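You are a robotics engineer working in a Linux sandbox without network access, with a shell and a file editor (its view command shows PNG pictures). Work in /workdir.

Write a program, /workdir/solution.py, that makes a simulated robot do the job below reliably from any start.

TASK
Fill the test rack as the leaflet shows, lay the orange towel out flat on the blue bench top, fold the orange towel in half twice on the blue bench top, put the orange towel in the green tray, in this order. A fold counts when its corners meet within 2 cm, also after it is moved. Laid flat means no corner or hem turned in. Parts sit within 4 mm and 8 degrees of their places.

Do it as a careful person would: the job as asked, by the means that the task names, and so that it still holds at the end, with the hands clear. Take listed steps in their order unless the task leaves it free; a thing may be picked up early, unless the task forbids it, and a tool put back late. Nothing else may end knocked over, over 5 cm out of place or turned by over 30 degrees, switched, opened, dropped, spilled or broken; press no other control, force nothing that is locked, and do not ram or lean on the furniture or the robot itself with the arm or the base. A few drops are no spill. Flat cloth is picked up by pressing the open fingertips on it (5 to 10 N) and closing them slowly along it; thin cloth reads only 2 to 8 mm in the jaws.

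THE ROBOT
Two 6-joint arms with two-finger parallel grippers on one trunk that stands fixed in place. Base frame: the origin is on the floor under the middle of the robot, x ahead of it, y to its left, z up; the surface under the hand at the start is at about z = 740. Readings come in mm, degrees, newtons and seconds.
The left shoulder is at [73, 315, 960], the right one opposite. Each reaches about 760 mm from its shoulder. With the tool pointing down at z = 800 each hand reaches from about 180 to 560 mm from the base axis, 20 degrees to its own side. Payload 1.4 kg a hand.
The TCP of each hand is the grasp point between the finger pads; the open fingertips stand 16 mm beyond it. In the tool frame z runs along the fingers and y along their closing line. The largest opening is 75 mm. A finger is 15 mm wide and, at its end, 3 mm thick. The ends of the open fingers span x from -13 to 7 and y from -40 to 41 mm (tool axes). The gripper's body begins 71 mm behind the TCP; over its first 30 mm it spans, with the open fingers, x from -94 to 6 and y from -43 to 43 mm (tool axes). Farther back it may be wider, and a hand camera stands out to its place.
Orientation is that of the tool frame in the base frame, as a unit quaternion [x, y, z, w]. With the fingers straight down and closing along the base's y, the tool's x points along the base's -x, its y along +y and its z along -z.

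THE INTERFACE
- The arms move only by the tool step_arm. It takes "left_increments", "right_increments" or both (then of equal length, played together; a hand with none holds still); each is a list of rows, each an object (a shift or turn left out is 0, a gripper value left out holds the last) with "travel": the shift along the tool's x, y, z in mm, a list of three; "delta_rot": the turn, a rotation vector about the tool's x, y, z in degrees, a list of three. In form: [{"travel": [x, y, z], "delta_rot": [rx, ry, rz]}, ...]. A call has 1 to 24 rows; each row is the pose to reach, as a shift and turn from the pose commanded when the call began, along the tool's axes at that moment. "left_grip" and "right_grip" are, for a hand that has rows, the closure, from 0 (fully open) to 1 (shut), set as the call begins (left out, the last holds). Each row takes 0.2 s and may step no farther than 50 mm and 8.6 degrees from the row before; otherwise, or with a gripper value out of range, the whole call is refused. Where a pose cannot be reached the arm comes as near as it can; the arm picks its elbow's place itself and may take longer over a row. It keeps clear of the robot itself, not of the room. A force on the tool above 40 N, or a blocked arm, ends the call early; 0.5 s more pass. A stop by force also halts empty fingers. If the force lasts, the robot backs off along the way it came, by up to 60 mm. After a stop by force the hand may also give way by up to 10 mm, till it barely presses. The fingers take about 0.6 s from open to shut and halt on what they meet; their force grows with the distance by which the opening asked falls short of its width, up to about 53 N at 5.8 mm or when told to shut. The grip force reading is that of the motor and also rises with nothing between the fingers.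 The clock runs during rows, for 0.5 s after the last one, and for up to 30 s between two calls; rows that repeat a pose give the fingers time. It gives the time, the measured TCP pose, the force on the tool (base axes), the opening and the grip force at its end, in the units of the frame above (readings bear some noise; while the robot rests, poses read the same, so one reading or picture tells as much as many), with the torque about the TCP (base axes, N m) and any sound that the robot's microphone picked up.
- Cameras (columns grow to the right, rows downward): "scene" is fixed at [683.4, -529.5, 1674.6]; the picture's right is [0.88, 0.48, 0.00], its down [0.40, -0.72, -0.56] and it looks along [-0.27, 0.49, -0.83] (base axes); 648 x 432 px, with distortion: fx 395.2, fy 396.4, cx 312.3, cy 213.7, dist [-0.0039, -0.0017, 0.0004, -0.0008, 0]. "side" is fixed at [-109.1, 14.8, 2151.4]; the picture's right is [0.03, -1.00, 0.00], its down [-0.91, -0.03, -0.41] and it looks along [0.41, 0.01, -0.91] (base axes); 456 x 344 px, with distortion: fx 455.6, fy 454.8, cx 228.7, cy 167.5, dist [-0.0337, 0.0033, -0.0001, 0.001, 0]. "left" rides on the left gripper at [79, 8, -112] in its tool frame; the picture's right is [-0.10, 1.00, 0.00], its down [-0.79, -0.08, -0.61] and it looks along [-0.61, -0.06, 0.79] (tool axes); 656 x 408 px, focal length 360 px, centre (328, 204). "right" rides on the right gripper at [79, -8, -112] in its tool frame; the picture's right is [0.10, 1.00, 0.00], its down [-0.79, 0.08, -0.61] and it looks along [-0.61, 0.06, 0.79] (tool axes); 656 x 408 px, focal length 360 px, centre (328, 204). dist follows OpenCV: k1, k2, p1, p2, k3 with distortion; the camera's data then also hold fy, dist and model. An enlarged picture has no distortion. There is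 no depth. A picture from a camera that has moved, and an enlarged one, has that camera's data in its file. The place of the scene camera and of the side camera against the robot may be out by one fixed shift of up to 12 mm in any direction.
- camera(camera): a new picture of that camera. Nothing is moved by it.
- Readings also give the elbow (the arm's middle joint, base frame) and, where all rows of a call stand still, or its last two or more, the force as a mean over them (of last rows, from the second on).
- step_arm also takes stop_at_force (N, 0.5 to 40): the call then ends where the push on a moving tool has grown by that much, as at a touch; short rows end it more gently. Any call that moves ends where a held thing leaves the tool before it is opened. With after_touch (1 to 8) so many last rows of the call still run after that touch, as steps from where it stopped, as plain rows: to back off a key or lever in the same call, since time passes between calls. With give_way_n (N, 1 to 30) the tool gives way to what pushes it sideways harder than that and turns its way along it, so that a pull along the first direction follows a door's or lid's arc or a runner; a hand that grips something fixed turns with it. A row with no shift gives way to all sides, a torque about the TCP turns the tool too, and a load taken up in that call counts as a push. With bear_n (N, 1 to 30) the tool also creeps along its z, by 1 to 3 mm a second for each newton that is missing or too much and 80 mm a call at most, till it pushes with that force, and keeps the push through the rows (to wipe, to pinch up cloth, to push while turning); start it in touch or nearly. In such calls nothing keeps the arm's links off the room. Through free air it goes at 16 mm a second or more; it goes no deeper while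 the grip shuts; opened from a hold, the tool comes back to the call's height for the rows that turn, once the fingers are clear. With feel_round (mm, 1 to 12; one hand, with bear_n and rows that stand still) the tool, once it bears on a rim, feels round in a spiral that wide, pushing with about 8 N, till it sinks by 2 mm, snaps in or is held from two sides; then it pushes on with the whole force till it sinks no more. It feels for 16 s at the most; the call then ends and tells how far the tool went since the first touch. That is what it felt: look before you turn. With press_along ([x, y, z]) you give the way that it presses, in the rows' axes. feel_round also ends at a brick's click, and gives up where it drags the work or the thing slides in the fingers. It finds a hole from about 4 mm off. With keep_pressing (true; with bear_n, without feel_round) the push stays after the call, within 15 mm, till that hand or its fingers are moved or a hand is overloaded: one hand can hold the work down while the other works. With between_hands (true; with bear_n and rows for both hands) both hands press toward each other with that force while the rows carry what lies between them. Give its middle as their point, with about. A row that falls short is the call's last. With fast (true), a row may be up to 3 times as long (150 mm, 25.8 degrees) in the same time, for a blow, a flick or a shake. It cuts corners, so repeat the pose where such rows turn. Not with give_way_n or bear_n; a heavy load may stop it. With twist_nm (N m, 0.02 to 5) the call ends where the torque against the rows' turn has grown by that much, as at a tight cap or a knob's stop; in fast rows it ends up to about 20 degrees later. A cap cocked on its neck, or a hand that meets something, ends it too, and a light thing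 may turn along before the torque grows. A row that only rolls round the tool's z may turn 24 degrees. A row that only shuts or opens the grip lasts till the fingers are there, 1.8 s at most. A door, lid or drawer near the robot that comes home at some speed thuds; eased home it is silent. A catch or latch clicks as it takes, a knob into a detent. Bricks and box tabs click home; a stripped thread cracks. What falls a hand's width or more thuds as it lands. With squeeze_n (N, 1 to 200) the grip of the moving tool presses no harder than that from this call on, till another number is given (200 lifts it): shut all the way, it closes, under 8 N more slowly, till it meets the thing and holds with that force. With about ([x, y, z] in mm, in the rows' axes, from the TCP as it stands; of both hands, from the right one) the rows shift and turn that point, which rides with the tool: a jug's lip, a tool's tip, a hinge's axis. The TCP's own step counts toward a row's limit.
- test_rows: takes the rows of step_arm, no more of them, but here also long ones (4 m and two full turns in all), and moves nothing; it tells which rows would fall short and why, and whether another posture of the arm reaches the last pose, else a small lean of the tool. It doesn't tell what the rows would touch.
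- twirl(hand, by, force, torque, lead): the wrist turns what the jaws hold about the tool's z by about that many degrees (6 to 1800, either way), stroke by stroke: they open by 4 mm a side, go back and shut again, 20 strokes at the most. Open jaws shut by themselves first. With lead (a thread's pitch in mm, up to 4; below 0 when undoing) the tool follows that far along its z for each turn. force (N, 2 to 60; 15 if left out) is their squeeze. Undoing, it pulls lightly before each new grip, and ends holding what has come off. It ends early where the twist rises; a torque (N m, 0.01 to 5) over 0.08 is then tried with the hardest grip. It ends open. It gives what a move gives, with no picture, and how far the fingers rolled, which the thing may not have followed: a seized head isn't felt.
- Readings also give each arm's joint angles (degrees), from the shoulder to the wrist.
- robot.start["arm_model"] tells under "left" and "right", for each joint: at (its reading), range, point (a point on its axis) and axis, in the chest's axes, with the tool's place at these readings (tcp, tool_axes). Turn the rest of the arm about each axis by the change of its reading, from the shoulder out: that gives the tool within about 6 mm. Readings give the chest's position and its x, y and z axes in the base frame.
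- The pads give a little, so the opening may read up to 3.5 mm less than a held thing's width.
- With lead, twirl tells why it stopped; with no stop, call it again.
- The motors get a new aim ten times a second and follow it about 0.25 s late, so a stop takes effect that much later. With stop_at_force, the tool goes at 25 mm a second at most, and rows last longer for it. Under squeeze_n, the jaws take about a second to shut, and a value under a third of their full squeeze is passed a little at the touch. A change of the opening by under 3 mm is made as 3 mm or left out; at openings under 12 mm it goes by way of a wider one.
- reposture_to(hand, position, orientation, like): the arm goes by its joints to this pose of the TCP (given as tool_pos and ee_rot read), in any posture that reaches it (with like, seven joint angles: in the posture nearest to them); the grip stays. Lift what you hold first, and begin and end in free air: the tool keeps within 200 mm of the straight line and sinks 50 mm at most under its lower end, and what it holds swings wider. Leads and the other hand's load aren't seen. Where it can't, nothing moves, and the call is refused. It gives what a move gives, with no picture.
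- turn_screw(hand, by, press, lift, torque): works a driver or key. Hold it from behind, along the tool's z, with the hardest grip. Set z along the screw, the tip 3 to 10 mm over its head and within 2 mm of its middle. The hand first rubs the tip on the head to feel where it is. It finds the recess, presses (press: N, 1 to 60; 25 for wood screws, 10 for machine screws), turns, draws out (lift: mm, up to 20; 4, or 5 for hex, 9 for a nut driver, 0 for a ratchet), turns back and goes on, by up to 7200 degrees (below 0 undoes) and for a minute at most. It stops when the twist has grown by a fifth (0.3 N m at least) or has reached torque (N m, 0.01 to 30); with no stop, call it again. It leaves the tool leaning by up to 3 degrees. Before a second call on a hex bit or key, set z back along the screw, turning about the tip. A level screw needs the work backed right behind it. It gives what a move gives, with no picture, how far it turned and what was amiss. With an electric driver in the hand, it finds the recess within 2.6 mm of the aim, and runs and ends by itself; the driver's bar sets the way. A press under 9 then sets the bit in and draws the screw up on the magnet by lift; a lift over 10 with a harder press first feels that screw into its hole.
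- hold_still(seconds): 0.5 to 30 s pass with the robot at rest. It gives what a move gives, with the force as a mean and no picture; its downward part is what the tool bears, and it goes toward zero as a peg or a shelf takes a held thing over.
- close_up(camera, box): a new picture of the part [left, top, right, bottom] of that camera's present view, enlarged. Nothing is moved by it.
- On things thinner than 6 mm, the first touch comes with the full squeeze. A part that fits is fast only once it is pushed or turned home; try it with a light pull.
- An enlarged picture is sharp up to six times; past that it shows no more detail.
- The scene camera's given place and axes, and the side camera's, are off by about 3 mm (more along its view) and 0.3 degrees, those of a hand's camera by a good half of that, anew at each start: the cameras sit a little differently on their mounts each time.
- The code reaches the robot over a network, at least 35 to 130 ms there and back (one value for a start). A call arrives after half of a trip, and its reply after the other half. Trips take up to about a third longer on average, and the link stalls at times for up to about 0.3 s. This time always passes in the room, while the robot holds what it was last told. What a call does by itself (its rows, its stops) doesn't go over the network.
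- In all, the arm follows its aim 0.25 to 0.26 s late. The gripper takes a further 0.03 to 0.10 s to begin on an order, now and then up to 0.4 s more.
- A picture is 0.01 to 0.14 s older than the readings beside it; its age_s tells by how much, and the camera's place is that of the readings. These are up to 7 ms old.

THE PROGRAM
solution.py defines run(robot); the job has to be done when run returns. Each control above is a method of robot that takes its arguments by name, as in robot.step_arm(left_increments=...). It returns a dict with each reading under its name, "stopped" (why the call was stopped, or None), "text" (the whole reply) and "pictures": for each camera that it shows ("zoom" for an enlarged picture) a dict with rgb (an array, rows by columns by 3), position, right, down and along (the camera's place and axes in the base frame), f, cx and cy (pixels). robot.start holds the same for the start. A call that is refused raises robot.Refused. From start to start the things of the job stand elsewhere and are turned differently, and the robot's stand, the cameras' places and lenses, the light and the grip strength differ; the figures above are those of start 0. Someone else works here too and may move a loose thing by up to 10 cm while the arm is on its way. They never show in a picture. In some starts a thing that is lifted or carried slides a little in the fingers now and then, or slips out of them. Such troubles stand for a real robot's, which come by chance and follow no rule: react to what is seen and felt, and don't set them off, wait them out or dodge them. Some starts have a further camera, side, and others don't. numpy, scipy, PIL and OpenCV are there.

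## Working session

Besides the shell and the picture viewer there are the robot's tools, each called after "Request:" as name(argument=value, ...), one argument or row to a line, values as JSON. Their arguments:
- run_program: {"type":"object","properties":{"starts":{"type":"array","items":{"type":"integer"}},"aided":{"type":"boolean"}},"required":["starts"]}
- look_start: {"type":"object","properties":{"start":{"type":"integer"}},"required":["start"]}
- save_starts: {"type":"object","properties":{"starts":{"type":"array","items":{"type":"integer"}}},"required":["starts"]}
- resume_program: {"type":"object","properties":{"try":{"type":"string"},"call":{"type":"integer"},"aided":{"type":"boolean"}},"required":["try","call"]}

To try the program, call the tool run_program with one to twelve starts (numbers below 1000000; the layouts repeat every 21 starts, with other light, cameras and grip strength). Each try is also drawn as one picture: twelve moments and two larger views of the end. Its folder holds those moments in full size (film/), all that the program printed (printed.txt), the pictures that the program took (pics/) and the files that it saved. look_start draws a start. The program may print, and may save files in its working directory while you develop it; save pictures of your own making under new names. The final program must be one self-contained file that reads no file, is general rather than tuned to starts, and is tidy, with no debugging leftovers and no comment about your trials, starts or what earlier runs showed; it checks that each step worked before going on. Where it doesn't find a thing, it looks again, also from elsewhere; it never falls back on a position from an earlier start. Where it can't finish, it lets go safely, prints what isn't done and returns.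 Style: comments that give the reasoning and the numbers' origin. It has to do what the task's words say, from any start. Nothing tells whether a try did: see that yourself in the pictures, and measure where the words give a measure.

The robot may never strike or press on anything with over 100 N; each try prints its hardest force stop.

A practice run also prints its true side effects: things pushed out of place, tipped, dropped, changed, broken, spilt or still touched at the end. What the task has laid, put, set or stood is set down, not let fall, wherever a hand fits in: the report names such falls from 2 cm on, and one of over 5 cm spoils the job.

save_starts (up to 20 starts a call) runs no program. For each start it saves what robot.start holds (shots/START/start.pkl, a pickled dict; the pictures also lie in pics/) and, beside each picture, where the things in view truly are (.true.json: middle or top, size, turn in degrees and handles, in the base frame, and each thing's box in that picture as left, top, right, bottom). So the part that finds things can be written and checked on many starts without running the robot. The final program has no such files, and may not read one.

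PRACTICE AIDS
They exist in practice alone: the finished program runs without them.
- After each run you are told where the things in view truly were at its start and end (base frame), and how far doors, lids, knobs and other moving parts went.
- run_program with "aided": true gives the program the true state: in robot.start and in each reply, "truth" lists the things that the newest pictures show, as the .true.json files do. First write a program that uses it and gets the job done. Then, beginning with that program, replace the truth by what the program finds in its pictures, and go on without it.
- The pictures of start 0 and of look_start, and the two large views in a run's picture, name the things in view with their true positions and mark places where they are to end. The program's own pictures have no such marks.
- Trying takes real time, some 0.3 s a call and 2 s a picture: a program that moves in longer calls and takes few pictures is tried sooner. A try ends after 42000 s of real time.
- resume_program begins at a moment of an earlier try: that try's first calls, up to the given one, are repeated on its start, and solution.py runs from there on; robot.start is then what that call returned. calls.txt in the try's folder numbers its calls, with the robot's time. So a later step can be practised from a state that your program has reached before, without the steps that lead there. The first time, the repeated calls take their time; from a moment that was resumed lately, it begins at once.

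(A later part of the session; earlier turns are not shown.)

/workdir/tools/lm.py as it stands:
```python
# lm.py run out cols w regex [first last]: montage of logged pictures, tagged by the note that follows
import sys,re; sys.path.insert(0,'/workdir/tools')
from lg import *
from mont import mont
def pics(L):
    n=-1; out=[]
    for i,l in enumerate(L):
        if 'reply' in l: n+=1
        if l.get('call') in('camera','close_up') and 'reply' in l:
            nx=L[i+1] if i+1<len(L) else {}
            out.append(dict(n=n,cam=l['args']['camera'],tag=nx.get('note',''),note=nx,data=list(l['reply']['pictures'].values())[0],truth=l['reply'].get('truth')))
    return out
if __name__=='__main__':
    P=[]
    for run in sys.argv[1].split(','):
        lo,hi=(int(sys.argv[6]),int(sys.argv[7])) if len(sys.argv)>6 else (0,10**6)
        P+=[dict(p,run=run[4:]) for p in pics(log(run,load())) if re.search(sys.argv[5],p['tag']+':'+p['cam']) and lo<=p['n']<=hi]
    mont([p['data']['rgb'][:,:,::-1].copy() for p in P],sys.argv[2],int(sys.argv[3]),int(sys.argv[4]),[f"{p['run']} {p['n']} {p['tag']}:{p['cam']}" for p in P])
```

```bash
cd /workdir; cat src/00_head.py src/20_motion.py
```

```text
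"""Fill the test rack, spread the towel, fold it twice and put it in the tray.

Lengths are in mm, angles in degrees, forces in N.  A pose is (position,
rotation matrix) in the base frame.
"""
import contextlib
import copy
import functools
import itertools

import cv2
import numpy as np
from scipy import ndimage
from scipy.optimize import least_squares
from scipy.spatial.transform import Rotation

BENCH_Z = 740.0                     # height of the bench top, from the brief
SIDE = {"left": 1, "right": -1}
OTHER = {"left": "right", "right": "left"}
UP = np.array([0.0, 0.0, 1.0])
DOWN = np.diag([-1.0, 1.0, -1.0])   # fingers down, camera on the robot's side


class Trouble(Exception):
    """A step did not work; the text says what was seen or felt."""


# ---------------------------------------------------------------- geometry

def rot_x(angle):
    c, s = np.cos(np.radians(angle)), np.sin(np.radians(angle))
    return np.array([[1, 0, 0], [0, c, -s], [0, s, c]])


def rot_y(angle):
    c, s = np.cos(np.radians(angle)), np.sin(np.radians(angle))
    return np.array([[c, 0, s], [0, 1, 0], [-s, 0, c]])


def rot_z(angle):
    c, s = np.cos(np.radians(angle)), np.sin(np.radians(angle))
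    return np.array([[c, -s, 0], [s, c, 0], [0, 0, 1]])


def turn(vector):
    """The matrix of a rotation vector."""
    return cv2.Rodrigues(np.radians(np.asarray(vector, float)))[0]


def turn_of(matrix):
    """The rotation vector of a matrix."""
    return Rotation.from_matrix(matrix).as_rotvec(degrees=True)


def norm(vectors):
    return np.linalg.norm(vectors, axis=-1)


def unit(vectors):
    vectors = np.asarray(vectors, float)
    return vectors / np.maximum(norm(vectors), 1e-9)[..., None]


def heading(vector):
    return np.degrees(np.arctan2(vector[1], vector[0]))


def wrap(angle, period=360.0):
    return (angle + period / 2) % period - period / 2


def at_height(point, z):
    return np.array([point[0], point[1], z], float)


def flat(points, z=BENCH_Z):
    """Points of a level plane from their x and y."""
    points = np.asarray(points, float)[..., :2]
    return np.concatenate([points, np.full(points.shape[:-1] + (1,), z)], -1)


def placed(pose, points):
    """Points given in the frame of a pose, in the base frame."""
    return pose[0] + np.asarray(points, float) @ pose[1].T


def compose(outer, inner):
    return placed(outer, inner[0]), outer[1] @ inner[1]


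def inverse(pose):
    return -pose[1].T @ pose[0], pose[1].T


def nudged(pose, change):
    """A pose shifted by change[:3] and turned about its origin by change[3:]."""
    return pose[0] + change[:3], turn(change[3:]) @ pose[1]


def shifted(pose, shift):
    return pose[0] + shift, pose[1]


def blend(first, second, part):
    return (first[0] + part * (second[0] - first[0]),
            turn(part * turn_of(second[1] @ first[1].T)) @ first[1])


def tool_axes(yaw, lean=0.0):
    """Tool axes with a level closing line; the camera looks towards `yaw`,
    and the fingers lean that way by `lean`."""
    return rot_z(yaw) @ rot_y(-lean) @ DOWN


# -------------------------------------------------------------- kinematics
# Link lengths and joint ranges are those of robot.start["arm_model"].  The six
# angles are counted alike for both arms: swing, shoulder, elbow, wrist pitch,
# wrist side tilt, roll.

UPPER_ARM = 264.0
FOREARM = np.array([245.0, 0.0, 60.0])
WRIST = 74.0
HAND = np.array([44.0, 0.0, 166.3])     # wrist centre to TCP, tool axes
# The ranges, less a margin for the joints' offsets and lag; the elbow also
# keeps off its stretched position at 14 degrees, where it is hard to control.
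JOINT_LOW = np.array([-130, -70, 34, -83, -75, -112.0])
JOINT_HIGH = np.array([130, 112, 168, 83, 75, 112.0])


def shoulder(hand):
    return np.array([60.0, 300.0 * SIDE[hand], 960.0])


def chain(hand, q):
    """Shoulder, elbow, wrist pitch axis and wrist centre, and the tool's axes."""
    axes = rot_z(q[0])
    points = [shoulder(hand) + 20 * axes[:, 0]]
    for angle, link in ((q[1], UPPER_ARM * UP), (q[2] - 90, FOREARM), (q[3] - 90, -WRIST * UP)):
        axes = axes @ rot_y(angle)
        points.append(points[-1] + axes @ link)
    return points, axes @ rot_x(q[4]) @ rot_z(q[5]) @ DOWN


def forward(hand, q):
    points, axes = chain(hand, q)
    return points[-1] + axes @ HAND, axes


def joints_for(hand, pose):
    """Joint angles for a pose, elbow up; a pose too far away gives a
    stretched elbow, which within_range refuses."""
    wrist = pose[0] - pose[1] @ HAND - shoulder(hand)
    swing = heading(wrist)
    m = rot_z(-swing) @ pose[1] @ DOWN
    pitch = np.degrees(np.arctan2(m[0, 2], m[2, 2]))
    tilt = np.degrees(np.arcsin(np.clip(-m[1, 2], -1, 1)))
    roll = np.degrees(np.arctan2(m[1, 0], m[1, 1]))
    out, _, up = [norm(wrist[:2]) - 20, 0, wrist[2]] + WRIST * rot_y(pitch)[:, 2]
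    fore = norm(FOREARM)
    cosine = (out ** 2 + up ** 2 - UPPER_ARM ** 2 - fore ** 2) / (2 * UPPER_ARM * fore)
    bend = np.arccos(np.clip(cosine, -1, 1))
    lift = np.degrees(np.arctan2(out, up)
                      - np.arctan2(fore * np.sin(bend), UPPER_ARM + fore * np.cos(bend)))
    elbow = np.degrees(bend + np.arctan2(FOREARM[2], FOREARM[0]))
    return np.array([swing, lift, elbow, pitch + 180 - lift - elbow, tilt, roll])


def within_range(q, margin=0.0):
    return bool(np.all(q > JOINT_LOW + margin) and np.all(q < JOINT_HIGH - margin))


# ------------------------------------------------------------------ motion

MAX_OPENING = 75.0
ROW_TRAVEL, ROW_TURN = 48.0, 8.3    # just inside the limits of a row
# Friction keeps each joint behind its command by about this much (command
# minus reading); the figures are brought up to date after each free move.
FRICTION_LAG = np.array([0.4, 1.1, 0.7, 0.55, 0.6, 0.7])
# The expected size of an arm's errors: an offset for each joint (the brief's
# 2 to 6 degrees lie in the wrist), the shift and the turn of its camera on the
# mount, and the shift of the TCP in a middle posture ("some millimetres").
ARM_ERRORS = np.array([0.5, 0.7, 0.7, 3, 2.5, 3] + [1.5, 1.2, 2.5] + [0.2] * 3 + [4] * 3)
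MIDDLE_POSTURE = np.array([0, 20, 100, 60, 0, 0.0])


def line(start, end, step=40.0):
    """Poses along a straight line, at most `step` apart."""
    count = int(max(norm(end[0] - start[0]) / step,
                    norm(turn_of(end[1] @ start[1].T)) / (step / 6), 1) + 0.999)
    return [blend(start, end, (k + 1) / count) for k in range(count)]


def swing(hand, start, end):
    """Poses between two others by way of the joints, which keeps them within
    reach; the height changes evenly."""
    first, last = joints_for(hand, start), joints_for(hand, end)
    count = int(max(norm(end[0] - start[0]) / 40, abs(last - first).max() / 7, 1) + 0.999)
    poses = []
    for part in np.arange(1, count + 1) / count:
        point, axes = forward(hand, first + part * (last - first))
        poses.append((at_height(point, start[0][2] + part * (end[0][2] - start[0][2])), axes))
    return poses


def eased(path):
    """The path with its last step slowed.  A sudden stop throws the soft
    joints on by a few millimetres, and friction holds them there."""
    return path[:-1] + [blend(path[-2], path[-1], part) for part in (0.5, 0.8, 0.95, 1, 1)]


class Arm:
    """What an arm was told, what it reads, and how far its readings are out.

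    `aim` is the pose last commanded, in the robot's own terms.  `goal` and
    `pose` are where the hand should be and is, in the room.
    """

    def __init__(self, hand, start):
        self.hand = hand
        self.set_errors(np.zeros(len(ARM_ERRORS)))
        self.lag = np.array([-FRICTION_LAG, 0 * FRICTION_LAG, FRICTION_LAG])
        self.way = np.zeros(6, int)     # how each joint last turned: -1, 0 or 1
        self.held = None                # an item, with its pose in the tool frame
        self.astray = False             # whether the robot has changed the aim by itself
        self.take(start)
        self.target = self.read
        self.aim = forward(hand, self.read)
        self.view = Picture(hand, start["pictures"][hand])      # stands for any whole picture
        self.mount = compose(inverse(self.aim), self.view.read_pose)
        hide_hand(self.view, self)

    def take(self, reply):
        axes = Rotation.from_quat(reply[f"{self.hand}_ee_rot"]).as_matrix()
        self.read = joints_for(self.hand, (np.array(reply[f"{self.hand}_tool_pos"]), axes))
        self.width = reply[f"{self.hand}_grip_width"]
        self.force = np.array(reply[f"{self.hand}_ft_force"])

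    def set_errors(self, errors):
        self.errors = errors
        self.shift = (errors[12:] + forward(self.hand, MIDDLE_POSTURE)[0]
                      - forward(self.hand, MIDDLE_POSTURE + errors[:6])[0])

    def true_pose(self, read):
        return shifted(forward(self.hand, read + self.errors[:6]), self.shift)

    def reading_for(self, pose):
        return joints_for(self.hand, shifted(pose, -self.shift)) - self.errors[:6]

    def reading_at(self, picture):
        return joints_for(self.hand, compose(picture.read_pose, inverse(self.mount)))

    @property
    def true_mount(self):
        return nudged(self.mount, self.errors[6:12])

    @property
    def pose(self):
        return self.true_pose(self.read)

    @property
    def goal(self):
        return self.true_pose(self.target)

    def reaches(self, pose, margin=0.0):
        return within_range(self.reading_for(pose), margin)

    def lead(self, target):
        """The aim that brings the joints to `target`: each is led by its lag."""
        moving = abs(target - self.target) > 0.03
        self.way = np.where(moving, np.sign(target - self.target), self.way).astype(int)
        self.target = target
        return forward(self.hand, target + self.lag[self.way + 1, range(6)])

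    def rebase(self):
        """Count the next move from where the joints are, not where they should be."""
        self.target, self.way = self.read, 0 * self.way

    def learn_lag(self, before):
        """A joint that has just turned freely shows its lag in that direction."""
        lag = joints_for(self.hand, self.aim) - self.read
        for joint in np.nonzero((self.read - before) * self.way > 0.25)[0]:
            if abs(lag[joint]) < 2 * FRICTION_LAG[joint] + 0.3:
                known = self.lag[self.way[joint] + 1]
                known[joint] += 0.35 * (lag[joint] - known[joint])


class Rig:
    """The robot's controls in terms of true poses."""

    def __init__(self, robot):
        self.robot = robot
        self.arms = {hand: Arm(hand, robot.start) for hand in SIDE}
        self.fixed = {name: Picture(name, data) for name, data in robot.start["pictures"].items()
                      if name not in SIDE}
        self.fixed_errors = {name: np.zeros(6) for name in self.fixed}
        self.reply = robot.start

    def order(self, control, **arguments):
        try:
            self.reply = control(**arguments)
        except self.robot.Refused as refusal:
            raise Trouble(f"a move was refused: {refusal}") from refusal
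        for arm in self.arms.values():
            arm.take(self.reply)

    def jump(self, hand, pose):
        """Go to a pose by the joints.  This also makes the aim known again
        after a call that has changed it by itself."""
        arm = self.arms[hand]
        arm.rebase()
        aim = arm.lead(arm.reading_for(pose))
        q, side = joints_for(hand, aim).tolist(), SIDE[hand]
        self.order(self.robot.reposture_to, hand=hand, position=aim[0].tolist(),
                   orientation=Rotation.from_matrix(aim[1]).as_quat().tolist(),
                   like=[-side * q[0], q[1], 0, q[2], q[3], 90 + side * q[4], side * q[5]])
        arm.aim, arm.astray = aim, False

    def play(self, paths, free=True, **options):
        """Take the hands along their lists of poses, all in the same time.
        `free` says that they touch nothing on the way."""
        count = max(len(path) for path in paths.values())
        arms = [self.arms[hand] for hand in paths]
        rows = [[arm.aim for arm in arms]]
        for k in range(count):
            aims = [arm.lead(arm.reading_for(path[min(k, len(path) - 1)]))
                    for arm, path in zip(arms, paths.values())]
            pairs = list(zip(rows[-1], aims))
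            parts = int(max(max(norm(b[0] - a[0]) / ROW_TRAVEL,
                                norm(turn_of(b[1] @ a[1].T)) / ROW_TURN) for a, b in pairs)) + 1
            rows += [[blend(a, b, (n + 1) / parts) for a, b in pairs] for n in range(parts)]
        before = [arm.read for arm in arms]
        for first in range(1, len(rows), 24):
            self.send(arms, rows[first:first + 24], options)
        if free:
            for arm, read in zip(arms, before):
                arm.learn_lag(read)

    def send(self, arms, rows, options):
        increments = {}
        for arm, aims in zip(arms, zip(*rows)):
            steps = [compose(inverse(arm.aim), aim) for aim in aims]
            increments[f"{arm.hand}_increments"] = [
                {"travel": shift.tolist(), "delta_rot": turn_of(axes).tolist()} for shift, axes in steps]
            arm.aim = aims[-1]
        self.order(self.robot.step_arm, **increments, **options)
        if self.reply["stopped"] or "out of reach" in self.reply["text"]:
            for arm in arms:
                arm.astray = True
            # A row that falls only a little short does no harm.
            if self.reply["stopped"] or any(abs(joints_for(arm.hand, arm.aim) - arm.read).max() > 8 for arm in arms):
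                for arm in arms:
                    arm.target, arm.aim = arm.read, forward(arm.hand, arm.read)
                raise Trouble(f"a move ended early: {self.reply['stopped'] or 'out of reach'}")

    def move(self, hand, *poses, step=40.0, **options):
        """Go through the poses along straight lines."""
        path = [self.arms[hand].goal]
        for pose in poses:
            path += line(path[-1], pose, step)
        self.play({hand: eased(path)[1:]}, **options)

    def grip(self, hands, opening, rows=1, **options):
        grips = {f"{hand}_grip": 1 - opening / MAX_OPENING for hand in hands}
        self.play({hand: [self.arms[hand].goal] * rows for hand in hands}, False, **grips, **options)

    def place_picture(self, picture):
        if picture.camera in SIDE:
            arm = self.arms[picture.camera]
            picture.pose = compose(arm.true_pose(arm.reading_at(picture)), arm.true_mount)
            if not picture.hidden.any():
                hide_hand(picture, arm)
        else:
            picture.pose = nudged(picture.read_pose, self.fixed_errors[picture.camera])
        return picture

    def look(self, camera, points=None):
        """A new picture with its camera's true pose, enlarged to the given
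        points if they fill only a part of it."""
        if points is not None:
            if camera in SIDE:
                arm = self.arms[camera]
                whole, arm.view.pose = arm.view, compose(arm.pose, arm.true_mount)
            else:
                whole = self.place_picture(self.fixed[camera])
            pixels = whole.project(points)
            size = np.maximum(np.ptp(pixels, axis=0), whole.size / 6)
            size = whole.size * min((size / whole.size).max(), 1)
            corner = np.clip((pixels.min(0) + pixels.max(0) - size) / 2, 0, whole.size - size)
            if size[0] < 0.9 * whole.size[0]:
                reply = self.robot.close_up(camera=camera, box=[int(v) for v in (*corner, *(corner + size))])
                return self.place_picture(Picture(camera, reply["pictures"]["zoom"]))
        return self.place_picture(Picture(camera, self.robot.camera(camera=camera)["pictures"][camera]))


# --------------------------------------------------------------- clearance

# The robot's own parts, as far as test_rows keeps the hands off them.
CHEST = np.array([[-75, -445, 815], [160, 445, 860]])   # the plate that carries the arms
SHOULDER_RADIUS, SHOULDER_TOP = 70.0, 1040.0


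def finger_points(opening, side):
    """Points all over a finger, in the tool frame.  It is a wedge that grows
    from the tip, as given in the brief, to the gripper's body."""
    return np.array([(x, side * (opening / 2 + thick * (3 + 26 * part)), 16 - 87 * part)
                     for part in np.linspace(0, 1, 9)
                     for x in np.linspace(-13 - 81 * part, 7, 3 + int(8 * part))
                     for thick in (0, 1)])


@functools.cache
def hand_points(opening):
    """Points all over a hand: the fingers, the body, the camera on its stalk."""
    body = [(x, y, z) for x in (-94, -60, -25, 6) for y in (-43, 0, 43) for z in (-71, -120, -170)]
    camera = [(x, y, z) for x in (35, 62, 96) for y in (-24, 24) for z in (-95, -130)]
    return np.concatenate([finger_points(opening, -1), finger_points(opening, 1), body, camera])


def hide_hand(picture, arm):
    """Mark where a hand's camera sees its own fingers and their rail."""
    rail = [(x, y, z) for x in (-94, 10) for y in (-62, 62) for z in (-58, -110)]
    for points in (finger_points(arm.width, -1), finger_points(arm.width, 1), rail):
        picture.hide(points, 0.9, arm.true_mount)


def box_distance(points, box):
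    return norm(np.maximum(np.maximum(box[0] - points, points - box[1]), 0))


def column_distance(points, radius, top, square=False):
    """Distance to an upright column whose axis passes through the origin."""
    beside = np.maximum(abs(points[:, :2]) - radius, 0) if square else points[:, :2]
    beside = np.maximum(norm(beside) - (0 if square else radius), 0)
    return np.hypot(beside, np.maximum(points[:, 2] - top, 0))


def body_distance(hand, points):
    return np.minimum(box_distance(points, CHEST), column_distance(
        points - flat(shoulder(hand), 0), SHOULDER_RADIUS, SHOULDER_TOP))


def arm_balls(hand, pose):
    """Middles and radii of balls that cover an arm and its hand."""
    joints = np.array(chain(hand, joints_for(hand, pose))[0])
    links = np.concatenate([np.linspace(a, b, count) for a, b, count in zip(joints, joints[1:], (4, 6, 3))])
    hand = np.array([(0, 0, 0, 20), (-20, 0, -40, 42), (-25, 0, -95, 55), (-62, 0, -95, 55), (79, 0, -112, 28)])
    return np.concatenate([links, placed(pose, hand[:, :3])]), np.append(np.full(len(links), 48), hand[:, 3])


def arms_apart(poses):
    """The gap between the arms when the hands have these poses."""
    (left, left_radii), (right, right_radii) = (arm_balls(hand, poses[hand]) for hand in SIDE)
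    return (norm(left[:, None] - right) - left_radii[:, None] - right_radii).min()
```

```bash
cd /workdir; cat src/80_towel.py src/90_run.py; cat exp/dev.py exp/t5.py; cat tools/e3.py
```

```text
# ---------------------------------------------------------- spreading it out

X, Y = np.eye(3)[:2]
THICK = 6.5     # one layer reads up to 5.5 mm in the jaws, two 7 or more


def work_place(bench):
    """The middle of a free patch of the bench that both hands reach well."""
    reach = np.max([norm(CELLS + TOWEL / 2 * [1, SIDE[hand]] - shoulder(hand)[:2]) for hand in SIDE], 0)
    score = -0.1 * reach - np.maximum(reach - 635, 0)                   # 635 takes 36 degrees of lean
    score[CELLS[..., 0] - TOWEL[0] / 2 < CHEST[1, 0] + 95] = -np.inf    # room for the hands' cameras
    points = flat(CELLS, BENCH_Z + 10)
    # The hands need most room beside the tall things.
    for distance, wanted in ((CELL * ndimage.distance_transform_edt(bench.top), 35), (bench.leaflet_distance(points), 70),
                             (bench.tray_distance(points), 25), (box_distance(placed(inverse(bench.rack), points), RACK_BOX), 60)):
        gap = ndimage.minimum_filter(distance, np.int32(TOWEL / CELL) + 1)
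        score += np.minimum(gap, wanted) + 20 * np.minimum(gap, 10)
    return flat(CELLS.reshape(-1, 2)[score.argmax()])


def held_at(point, height, yaw):
    return touching(flat(point, BENCH_Z + height), tool_axes(yaw))


def abreast(middle, gap, height, yaw):
    """Poses of both hands beside a point; the yaw is that of the right one."""
    return {hand: held_at(middle + side * gap / 2 * Y, height, -side * yaw) for hand, side in SIDE.items()}


def near_any(point, places):
    return any(norm(point - place[:2]) < 75 for place in places)


def take_tip(bench, outline, worn):
    """Pinch a tip of the heap with the left hand, and say whether that worked.
    After a failure other tips come first, and one that is one layer thick."""
    def reached(tip):
        tip, inward = outline.tip(tip)
        return plan_touch(bench, "left", flat(tip + 34 * inward, BENCH_Z + LAYER), heading(inward), 56) is not None

    tips = list(itertools.islice(filter(reached, outline.tips()), 3))
    for tip in sorted(tips, key=lambda tip: (near_any(tip, worn), tip[0] - tip[1])):
        with contextlib.suppress(Trouble):
            pinch_corner(bench, "left", outline, tip)
            if not worn or bench.rig.arms["left"].width < THICK:
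                return True
            let_go(bench, ["left"])
    return False


def take_anywhere(bench, outline, worn):
    """Pinch the heap near one of its ends; returns the hand that holds it."""
    spots = [spot for spot in outline.cells[::40] if norm(outline.border - spot).min() > 22]
    spots.sort(key=lambda spot: 100 * near_any(spot, worn) - norm(spot - outline.cells.mean(0)))
    for hand in SIDE:
        bench.park(OTHER[hand])
        poses = (plan_touch(bench, hand, flat(spot, BENCH_Z + 2 * LAYER), heading(spot - shoulder(hand)[:2]), 66)
                 for spot in spots if norm(spot - shoulder(hand)[:2]) < 600)
        for pose in itertools.islice(filter(None, poses), 0, 12, 4):
            bench.travel(hand, look_from(pose), MAX_OPENING)
            if pinch(bench, {hand: pose}, 66):
                return hand
    raise Trouble("neither hand gets hold of the towel")


def open_up(bench, place, outline, worn):
    """Take hold of the two corners of a long side.

    Hung by one corner, its lowest point is the opposite one.  Stretched between
    the two, it hangs in two flaps that end in the other corners."""
    left, right = bench.rig.arms.values()
    bench.park("right")
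    by_tip = take_tip(bench, outline, worn)
    if not by_tip and take_anywhere(bench, outline, worn) == "right":
        ends = {"right": held_at(place, 40, 30)}
        hang(bench, ends, Y, 300, 110)
        draw_out(bench, ends, Y, 300, 110)
        raise Trouble("the towel lay beyond the left hand's reach")
    length = norm(TOWEL) - 25 if by_tip else TOWEL[1] - 25
    ends = {"left": held_at(place + [-20, length - 110, 0], 25, -30)}
    hang(bench, ends, Y, length, length + 30)
    draw_out(bench, ends, Y, length, length + 30)
    if not by_tip:
        raise Trouble("no corner of the towel lay free")
    outline = see_towel(bench, ["right"])
    distances = norm(outline.border - fingertips_of(left.pose)[:2])
    say("cone", round(distances.max()))  # DEV
    if distances.max() < 300:
        raise Trouble("the towel has not unfolded as it hung")
    pinch_corner(bench, "right", outline, outline.border[distances.argmax()])
    gap = norm(fingertips_of(left.goal) - fingertips_of(right.goal))
    middle = place + [TOWEL[0] / 2 - 20, 35, 0]
    hang(bench, abreast(middle, max(gap - 20, 260), 25, 60), X, 225, 270)
    gap = tighten(bench, norm(TOWEL) - 45)
    draw_out(bench, abreast(middle, gap, 25, 60), X, 225, 270)
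    let_go(bench, ["right"])
    # Only the upper flap's corner will do; the upper flap would hang over the other's hem.
    outline, held = see_towel(bench, ["right"]), fingertips_of(left.pose)[:2]
    tips = [tip for tip in outline.tips() if tip[0] < held[0] - 70 and abs(norm(tip - held) - TOWEL[1] + 45) < 70]
    shares = [outline.hem_share(tip, held, 50) for tip in tips]
    say("tips", [(np.int32(tip).tolist(), round(norm(tip - held)), round(float(outline.hem_share(tip, held, 50)), 2)) for tip in outline.tips()])  # DEV
    if max(shares, default=0) < 0.75:
        raise Trouble("the hem that lies open ends at neither hand")
    pinch_corner(bench, "right", outline, tips[np.argmax(shares)])
    if right.width > THICK:
        raise Trouble("the right hand has caught both flaps")


def open_hem(outline, last_way):
    """The left and right corner of the best long hem that lies open across the
    robot's front, and the way from the towel to it; None if there is none.
    The hem that was held last still has its pleats, so the other one is better."""
    best = np.inf, None
    for right, left in itertools.permutations(outline.tips()[:6], 2):
        short = TOWEL[1] - norm(left - right)
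        if left[1] - right[1] > 250 and -25 < short < 45 and outline.hem_share(left, right, 0) > 0.85:
            way = X * np.sign((left + right)[0] / 2 - outline.cells[:, 0].mean())
            creases = sum((norm(PLAN[outline.lines] - corner) < 70).sum() for corner in (left, right))
            cost = abs(short) + 0.1 * creases + 40 * (way @ last_way > 0)
            say("  hem", left, right, round(short), creases, round(cost))  # DEV
            if cost < best[0]:
                best = cost, ({"left": left, "right": right}, way)
    return best[1]


def take_hem(bench, outline, corners, way):
    for hand in SIDE:
        pinch_corner(bench, hand, outline, corners[hand], 180 * (way[0] > 0))
        if outline.share < 0.7 and bench.rig.arms[hand].width > THICK:
            raise Trouble(f"the {hand} hand has caught more than a corner")


def lay_flat(bench, place, way):
    """Lay the towel by the corners of a long side, which end up ahead on the
    way.  Let go 40 mm up, they open out as they sink; lower, their pleats stay."""
    middle, length, yaw = place + (TOWEL[0] / 2 - 35) * way, TOWEL[0] - 25, -45 * way[0]
    hang(bench, abreast(middle, TOWEL[1] - 115, 40, yaw), way, length, length + 40)
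    gap = tighten(bench, TOWEL[1] - 20)
    say("lay", round(gap))  # DEV
    draw_out(bench, abreast(middle, gap + 4, 40, yaw), way, length, length + 40)
    let_go(bench, list(SIDE), 60)


def lies_flat(outline, lenient):
    """Whether it covers its full area and all four sides have their full
    length, short of what low waves and the rounding of the tips take."""
    with contextlib.suppress(Trouble):
        corners = outline.corners()
        sides = norm(corners - np.roll(corners, -1, axis=0))
        say("sides", round(outline.share, 3), sides)  # DEV
        share, short = (0.945, [25, 40]) if lenient else (0.96, [21, 30])
        return outline.share > share and (sides > np.tile(TOWEL - short, 2)).all()
    return False


def spread_towel(bench, place):
    """Lay the towel out until it lies flat; returns its outline.  A lay that
    nearly worked is repeated by a hem; otherwise it starts again from a corner."""
    outline, way, worn, hems_left, near_misses = look_over(bench), 0 * X, [], 0, 0
    for _ in range(30):
        if late():  # DEV
            return None  # DEV
        hem = open_hem(outline, way) if hems_left else None
        say("REFINE" if hem else "OPEN", hem[1] if hem else "")  # DEV
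        try:
            if hem:
                way, hems_left = hem[1], hems_left - 1
                take_hem(bench, outline, *hem)
            else:
                way, hems_left = 0 * X, 3
                open_up(bench, place, outline, worn)
                way, hems_left = -X, 2
            lay_flat(bench, place, way)
            worn = []
        except Trouble as trouble:
            print(f"Trying again: {trouble}.")
            say("TROUBLE", trouble)  # DEV
            worn = put_down(bench, place)
        outline = look_over(bench)
        report(bench, outline, "flat")  # DEV
        if lies_flat(outline, near_misses >= 4):
            return outline
        near_misses += outline.share > 0.85
        if hem and outline.share < 0.7:
            hems_left = 0
    raise Trouble("the towel does not come to lie flat")


def run(robot):
    bench = Bench(Rig(robot))
    bench.get_ready()
    say("rack", bench.rack[0], *[arm.errors for arm in bench.rig.arms.values()])  # DEV
    fill_rack(bench)
    bench.park("right")


# ---- dev only
import pickle, time, traceback
np.set_printoptions(precision=1, suppress=True, linewidth=200)
LOG = []
class Logged:
    def __init__(s, robot):
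        s.r = robot; s.start = robot.start; s.Refused = robot.Refused; s.t0 = time.time()
        LOG.append(dict(call='start', args={}, reply=dict(robot.start)))
    def __getattr__(s, name):
        def f(**k):
            try: r = getattr(s.r, name)(**k)
            except s.r.Refused as e:
                LOG.append(dict(call=name, args=k, refused=str(e))); raise
            q = dict(r)
            if q.get('pictures'): q['pictures'] = {c: dict(p, rgb=cv2.imencode('.jpg', p['rgb'], [cv2.IMWRITE_JPEG_QUALITY, 96, cv2.IMWRITE_JPEG_SAMPLING_FACTOR, cv2.IMWRITE_JPEG_SAMPLING_FACTOR_444])[1].tobytes()) for c, p in q['pictures'].items()}
            LOG.append(dict(call=name, args=k, reply=q)); return r
        return f
def ncalls(): return sum(1 for l in LOG if 'reply' in l) - 1
def note(tag, **k):
    LOG.append(dict(note=tag, n=ncalls(), **k))
def say(*a):
    t = [l['reply']['time'] for l in LOG if 'reply' in l and 'time' in l['reply']][-1]
    with open('say.txt', 'a') as f: print(f'[{ncalls()} {t:.0f}s]', *a, file=f)
def truth(name):
    return [t for t in LOG[0]['reply']['truth'] if name in t['name']]
def run(robot):
    try: main(Logged(robot))
    except Exception:
        say(traceback.format_exc()[-900:]); print(traceback.format_exc().splitlines()[-1][:150])
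    finally:
        pickle.dump(LOG, open('log.pkl', 'wb'))
DEV = {}
def snap(tag, cam=None):
    rig = DEV.get('rig')
    if rig is None: return
    for cam in ([cam] if cam else list(rig.fixed)[:DEV.get('cams', 1)]):
        c = DEV.get('mid', np.array([450, 150, 800.]))
        rig.look(cam, c + np.array([(x, y, z) for x in (-220, 220) for y in (-280, 280) for z in (-60, 200 if tag == 'hang' else 0)])); note('snap-' + tag)
    t = tw()
    say('snap', tag, np.int32(t['own_corners']).tolist(), t['lies_open'], 'w', [a.width for a in rig.arms.values()], 'wall', int(time.time() - DEV['t0']))
def tw():
    for l in LOG[::-1]:
        for t in (l.get('reply') or {}).get('truth') or []:
            if t['name'] == 'orange towel': return t
def clear(bench):
    rig = bench.rig; h = 'left'
    items = {tuple(t['centre']): t for t in LOG[0]['reply']['truth'] if t['name'].startswith('sample') or 'bottle' in t['name']}
    b = truth('blue bench')[0]['top']; bench.park('right')
    for c, t in sorted(items.items(), key=lambda a: -a[0][1]):
        c = np.array(c); yaw = heading(c - shoulder(h))
        if 'vial' in t['name']: yaw = yaw + wrap(t['yaw'] - yaw, 90)
        if c[1] > b[1] + 500: continue
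        try:
            if c[0] < 300: yaw += 90 if yaw < 0 else -90
            g = leaning(bench, h, (at_height(c, 780), tool_axes(yaw))); up = shifted(g, 100 * UP)
            bench.travel(h, up, 52); carry(bench, {h: g}, step=45); rig.grip([h], 0, 1)
            d = np.array([max(b[0] - 420, 130), max(b[1] + 500, 600), 900.]) if b[0] > 540 else np.array([200, b[1] + 700, 900.])
            carry(bench, {h: up}, step=45); bench.travel(h, (d, tool_axes(70))); rig.grip([h], 50, 1)
        except Trouble as t:
            say('clear', c, t); rig.jump(h, PARKED[h]); rig.grip([h], 50, 1)
def quick(robot):
    bench = Bench(Rig(robot)); DEV.update(rig=bench.rig, t0=time.time())
    bench.get_ready(); say("rack", bench.rack[0], *[arm.errors for arm in bench.rig.arms.values()])
    bench.survey('left', lambda: True); bench.items = []; bench.place_leaflet()
    bench.racked = {hole: Item(kind, (flat(hole, -22), np.eye(3))) for kind, hole in STEPS}
    clear(bench); bench.park('left')
    return bench

class Saver(pickle.Pickler):
    def persistent_id(s, o): return o.__name__ if isinstance(o, type) and globals().get(o.__name__) is o else None
class Loader(pickle.Unpickler):
    def persistent_load(s, n): return globals()[n]
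def keep(tag, **k):
    "checkpoint for resume_program"
    b = DEV['bench']; r = b.rig.robot; b.rig.robot = None
    try:
        with open(f'cp{ncalls() + DEV.get("base", 0)}.pkl', 'wb') as f: Saver(f).dump(dict(bench=b, tints=BENCH_TINTS, tag=tag, **k))
        say('CHECKPOINT', tag)
    except Exception as e: say('no checkpoint', e)
    b.rig.robot = r
def restore(robot, path):
    c = Loader(open(path, 'rb')).load(); b = c['bench']; b.rig.robot = robot; BENCH_TINTS.update(c['tints'])
    DEV.update(rig=b.rig, t0=time.time(), bench=b, cp=c); return b

import os, random
R = random.Random(os.urandom(4))
def corners(): return np.array(tw()['own_corners'])
def pairs():
    c = corners(); return 'pairs', [np.int32((c[a] - c[b])[:2]).tolist() for a, b in ((0, 3), (1, 2), (0, 1), (3, 2))]
def spread_of():
    c = corners()[:, :2]; return round(norm(c[:, None] - c).max())
def report(bench, o, tag):
    r, sides = o.rectangle(); note('look-' + tag); snap(tag); c = corners()
    say('RECT', tag, r[0][:2], round(heading(r[1][:, 0])), sides, 'area', round(o.share, 3), 'true', np.int32(norm(c - np.roll(c, -1, 0))), tw()['lies_open'], *(pairs() + ('max', spread_of()) if tag != 'flat' else ()))
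def after_pinch(bench, hands):
    for h in hands: bench.rig.look(h); note('pinched')
    snap('took')
def peek(bench, hand, point, yaws, tag):
    for yaw in yaws:
        for lean in (20, 28, 36):
            pose = shifted(touching(flat(point), tool_axes(yaw, lean)), 0); pose = shifted(pose, -70 * pose[1][:, 2] + 25 * UP)
            if bench.rig.arms[hand].reaches(pose, 2) and bench.room(hand, pose) > 10:
                bench.travel(hand, pose, 75); bench.rig.look(hand); note('peek-' + tag); break
def late(): return time.time() - DEV['t0'] > DEV['limit']
def trouble(t): say('TROUBLE', t if isinstance(t, Trouble) else traceback.format_exc()[-600:])
def within(idx, lim): return all(norm(np.array(pairs()[1][k], float)) < lim for k in idx)
def folds(bench, place, o):
    shift = R.choice([0, 2, 4]); say('FOLD1', shift)
    fold_lengthwise(bench, place, o, shift); o = look_over(bench, 2); report(bench, o, 'fold1'); keep('fold1', o=o, place=place)
    if not within((0, 1), 45): return
    v = R.choice([35, 68, 100]), R.choice([48, 56]), R.choice([7.5, 13]), 55; say('FOLD2', *v)
    fold_across(bench, place, o, 0, *v); o = look_over(bench, 4); report(bench, o, 'fold2'); keep('fold2', o=o, place=place)
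    peek(bench, 'left', box_corners(*o.rectangle())[0], [-60], 'fold2')
    if not within(range(4), 60): return
    tray = see_tray(bench); say('true tray', truth('green tray'))
    v = R.choice([(15, 0), (30, 15), (30, 30)]) + (R.choice([56, 70]),); say('MOVE', *v); DEV['mid'] = tray[0] + [0, 100, 60]
    move_packet(bench, o, tray, *v); o = look_over(bench, 5); report(bench, o, 'tray')
def towel(bench):
    try: see_tray(bench); bench.park('right')
    except Exception as t: trouble(t)
    place = work_place(bench); DEV['place'] = place; say('place', place)
    while not late():
        DEV['mid'] = place + 60 * UP
        try:
            o = spread_towel(bench, place)
            if o: keep('flat', o=o, place=place); folds(bench, place, o)
        except Exception as t:
            trouble(t); put_down(bench, place)
def main(robot):
    bench = quick(robot); DEV.update(bench=bench, limit=4500)
    keep('racked'); towel(bench)
# e3.py rundir tagregex cols w: crops round the towel with the true corners, for resumed runs
import sys; sys.path.insert(0,'/workdir/tools')
from lm import *
import cv2,os
os.chdir('/workdir'); S=load(); ims=[];lab=[]
for run in sys.argv[1].split(','):
    import glob; run=os.path.basename(glob.glob(f'runs/{run}*')[0])
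    for p in pics(log(run,S)):
        if not re.search(sys.argv[2],p['tag']+':'+p['cam']): continue
        t=[t for t in p['truth'] or [] if t['name']=='orange towel']; q=S.Picture(p['cam'],p['data']); q.pose=q.read_pose
        hsv=cv2.cvtColor(q.rgb,cv2.COLOR_RGB2HSV); mk=S.largest_patch((abs(hsv[...,0]-17.)<9)&(hsv[...,1]>110)); ys,xs=np.nonzero(mk)
        if not len(ys): continue
        c=np.array([xs.min()+xs.max(),ys.min()+ys.max()])/2; h=max(np.ptp(xs),np.ptp(ys))*.6+8; k=200/h
        im=cv2.warpAffine(q.rgb[:,:,::-1],np.array([[k,0,200-k*c[0]],[0,k,200-k*c[1]]]),(400,400),flags=cv2.INTER_CUBIC)
        for i,x in enumerate(q.project(np.array(t[0]['own_corners'])) if t and p['cam'] not in S.SIDE else []):
            xy=tuple(np.int32((x-c)*k+200).tolist()); cv2.circle(im,xy,2,(255,0,255),-1); cv2.putText(im,str(i),xy,0,.5,(255,255,255))
        ims.append(im); lab.append(f"{run[:3]} {p['n']} {p['tag']}")
mont(ims,'v/p.png',int(sys.argv[3]),int(sys.argv[4]),lab)
```

```bash
cd /workdir; cat runs/019*/say.txt; cat runs/020*/say.txt; cat runs/026*/say.txt; python3 tools/e3.py 019,020,026 'snap|pinched|top' 5 300
```

```text
[1 360s] snap begin [[320, 292, 743], [309, -104, 743], [296, -103, 747], [312, 292, 748]] 0.5 w [74.7, 56.3] wall 0
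[4 370s]   press [('left', 14.4, 19, array([0.3, 0.5, 7.7]))]
[5 373s]   closed [('left', 8.5, 42.0)]
[7 375s] took     u [348 348 -26 -13] v [-33 -41 -31 -35] z [ 3  8 25  3] d [8, 375, 14, 362, 375, 362] w 8.3 tip [344 -70 757] open 0.46 wall 112
[10 379s] arc0.5   u [194 194 -23 -14] v [-44 -52 -30 -38] z [  3   8 159 123] d [8, 219, 12, 209, 218, 209] w 7.7 tip [355  83 878] open 0.29 wall 152
[12 382s] arc1     u [ 45  45  -6 -20] v [-51 -59 -24 -33] z [ 3  8 66 28] d [8, 63, 17, 68, 59, 71] w 7.6 tip [362 232 776] open 0.24 wall 195
[15 388s] open     u [ 47  47   5 -13] v [-53 -61 -50 -43] z [ 3  8 66 28] d [8, 43, 20, 62, 42, 64] w 40.5 tip [364 230 778] open 0.24 wall 259
[19 396s] free     u [-37 -37   0 -15] v [-11 -19   0   1] z [ 3  8  3 15] d [8, 42, 15, 25, 39, 30] w None tip [322 315 743] open 0.28 wall 297
[19 396s] CHECKPOINT fold2
[1 360s] snap begin [[320, 292, 743], [309, -104, 743], [296, -103, 747], [312, 292, 748]] 0.5 w [74.7, 56.3] wall 0
[4 370s]   press [('left', 14.4, 19, array([-0.5,  1.4,  7.7]))]
[5 373s]   closed [('left', 8.3, 43.2)]
[9 378s] top      u [212 212 -29  -9] v [-43 -51 -34 -39] z [  3   8 150 121] d [8, 243, 21, 222, 242, 222] w 8.3 tip [354  65 880] open 0.31 wall 94
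[11 384s] end      u [ 72  72  -5 -22] v [-39 -47 -23 -33] z [ 3  8 67 28] d [8, 82, 20, 95, 80, 96] w 7.4 tip [350 205 775] open 0.25 wall 127
[15 396s] free     u [ 59  58   0 -22] v [12  4  0 13] z [ 3  8 61 29] d [8, 58, 26, 81, 60, 81] w None tip [299 220 801] open 0.25 wall 183
[15 396s] CHECKPOINT fold2
[20 402s] packet [365.  182.6 740. ] -3 [154.2 203.3] spot [341.1 104.7 750.3]
[22 408s]   press [('right', 19.4, 17, array([-1.5, -3.9, 11.3]))]
[23 412s]   closed [('right', 9.2, 42.9)]
[25 414s] took     u [151 150 166 148] v [-36 -45 -46 -39] z [ 3  8 13 20] d [9, 16, 19, 4, 18, 6] w 9.2 tip [341 110 765] open 0.25 wall 271
[29 421s] hang     u [-10   1  17  29] v [-58 -61 -56 -49] z [50 52 51 76] d [12, 17, 14, 41, 28, 30] w 8.5 tip [ 459 -120  965] open 0.08 wall 391
[31 425s] laid     u [151 159 168 153] v [-65 -63 -57 -55] z [ 7 11 18 25] d [8, 11, 15, 10, 19, 10] w 8.5 tip [ 458 -387  774] open 0.24 wall 469
[35 432s] tray     u [-18 -10   0 -16] v [-8 -6  0  2] z [ 7 11 18 25] d [8, 12, 16, 10, 20, 10] w None tip [ 401 -218  758] open 0.26 wall 510
[1 360s] snap begin [[320, 292, 743], [309, -104, 743], [296, -103, 747], [312, 292, 748]] 0.5 w [74.7, 56.3] wall 1
[1 360s] VARIANT 26 0 56 34 0 75 45
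[4 370s]   press [('left', 14.2, 19, array([-1.6,  1.9,  7.9]))]
[5 373s]   closed [('left', 10.4, 37.9)]
[9 378s] top      u [206 205 -29 -11] v [-44 -52 -29 -34] z [  3   8 156 123] d [8, 236, 19, 218, 236, 218] w 8.6 tip [354  70 882] open 0.29 wall 174
[11 382s] end      u [ 64  63 -30 -12] v [-40 -48 -26 -31] z [ 3  8 60 28] d [8, 97, 19, 78, 96, 78] w 8.6 tip [350 212 785] open 0.23 wall 219
[14 385s] free     u [68 67  0 -9] v [13  5  0 12] z [ 3  8 41 27] d [8, 67, 15, 77, 69, 76] w None tip [297 209 781] open 0.23 wall 239
[14 385s] CHECKPOINT fold2
```

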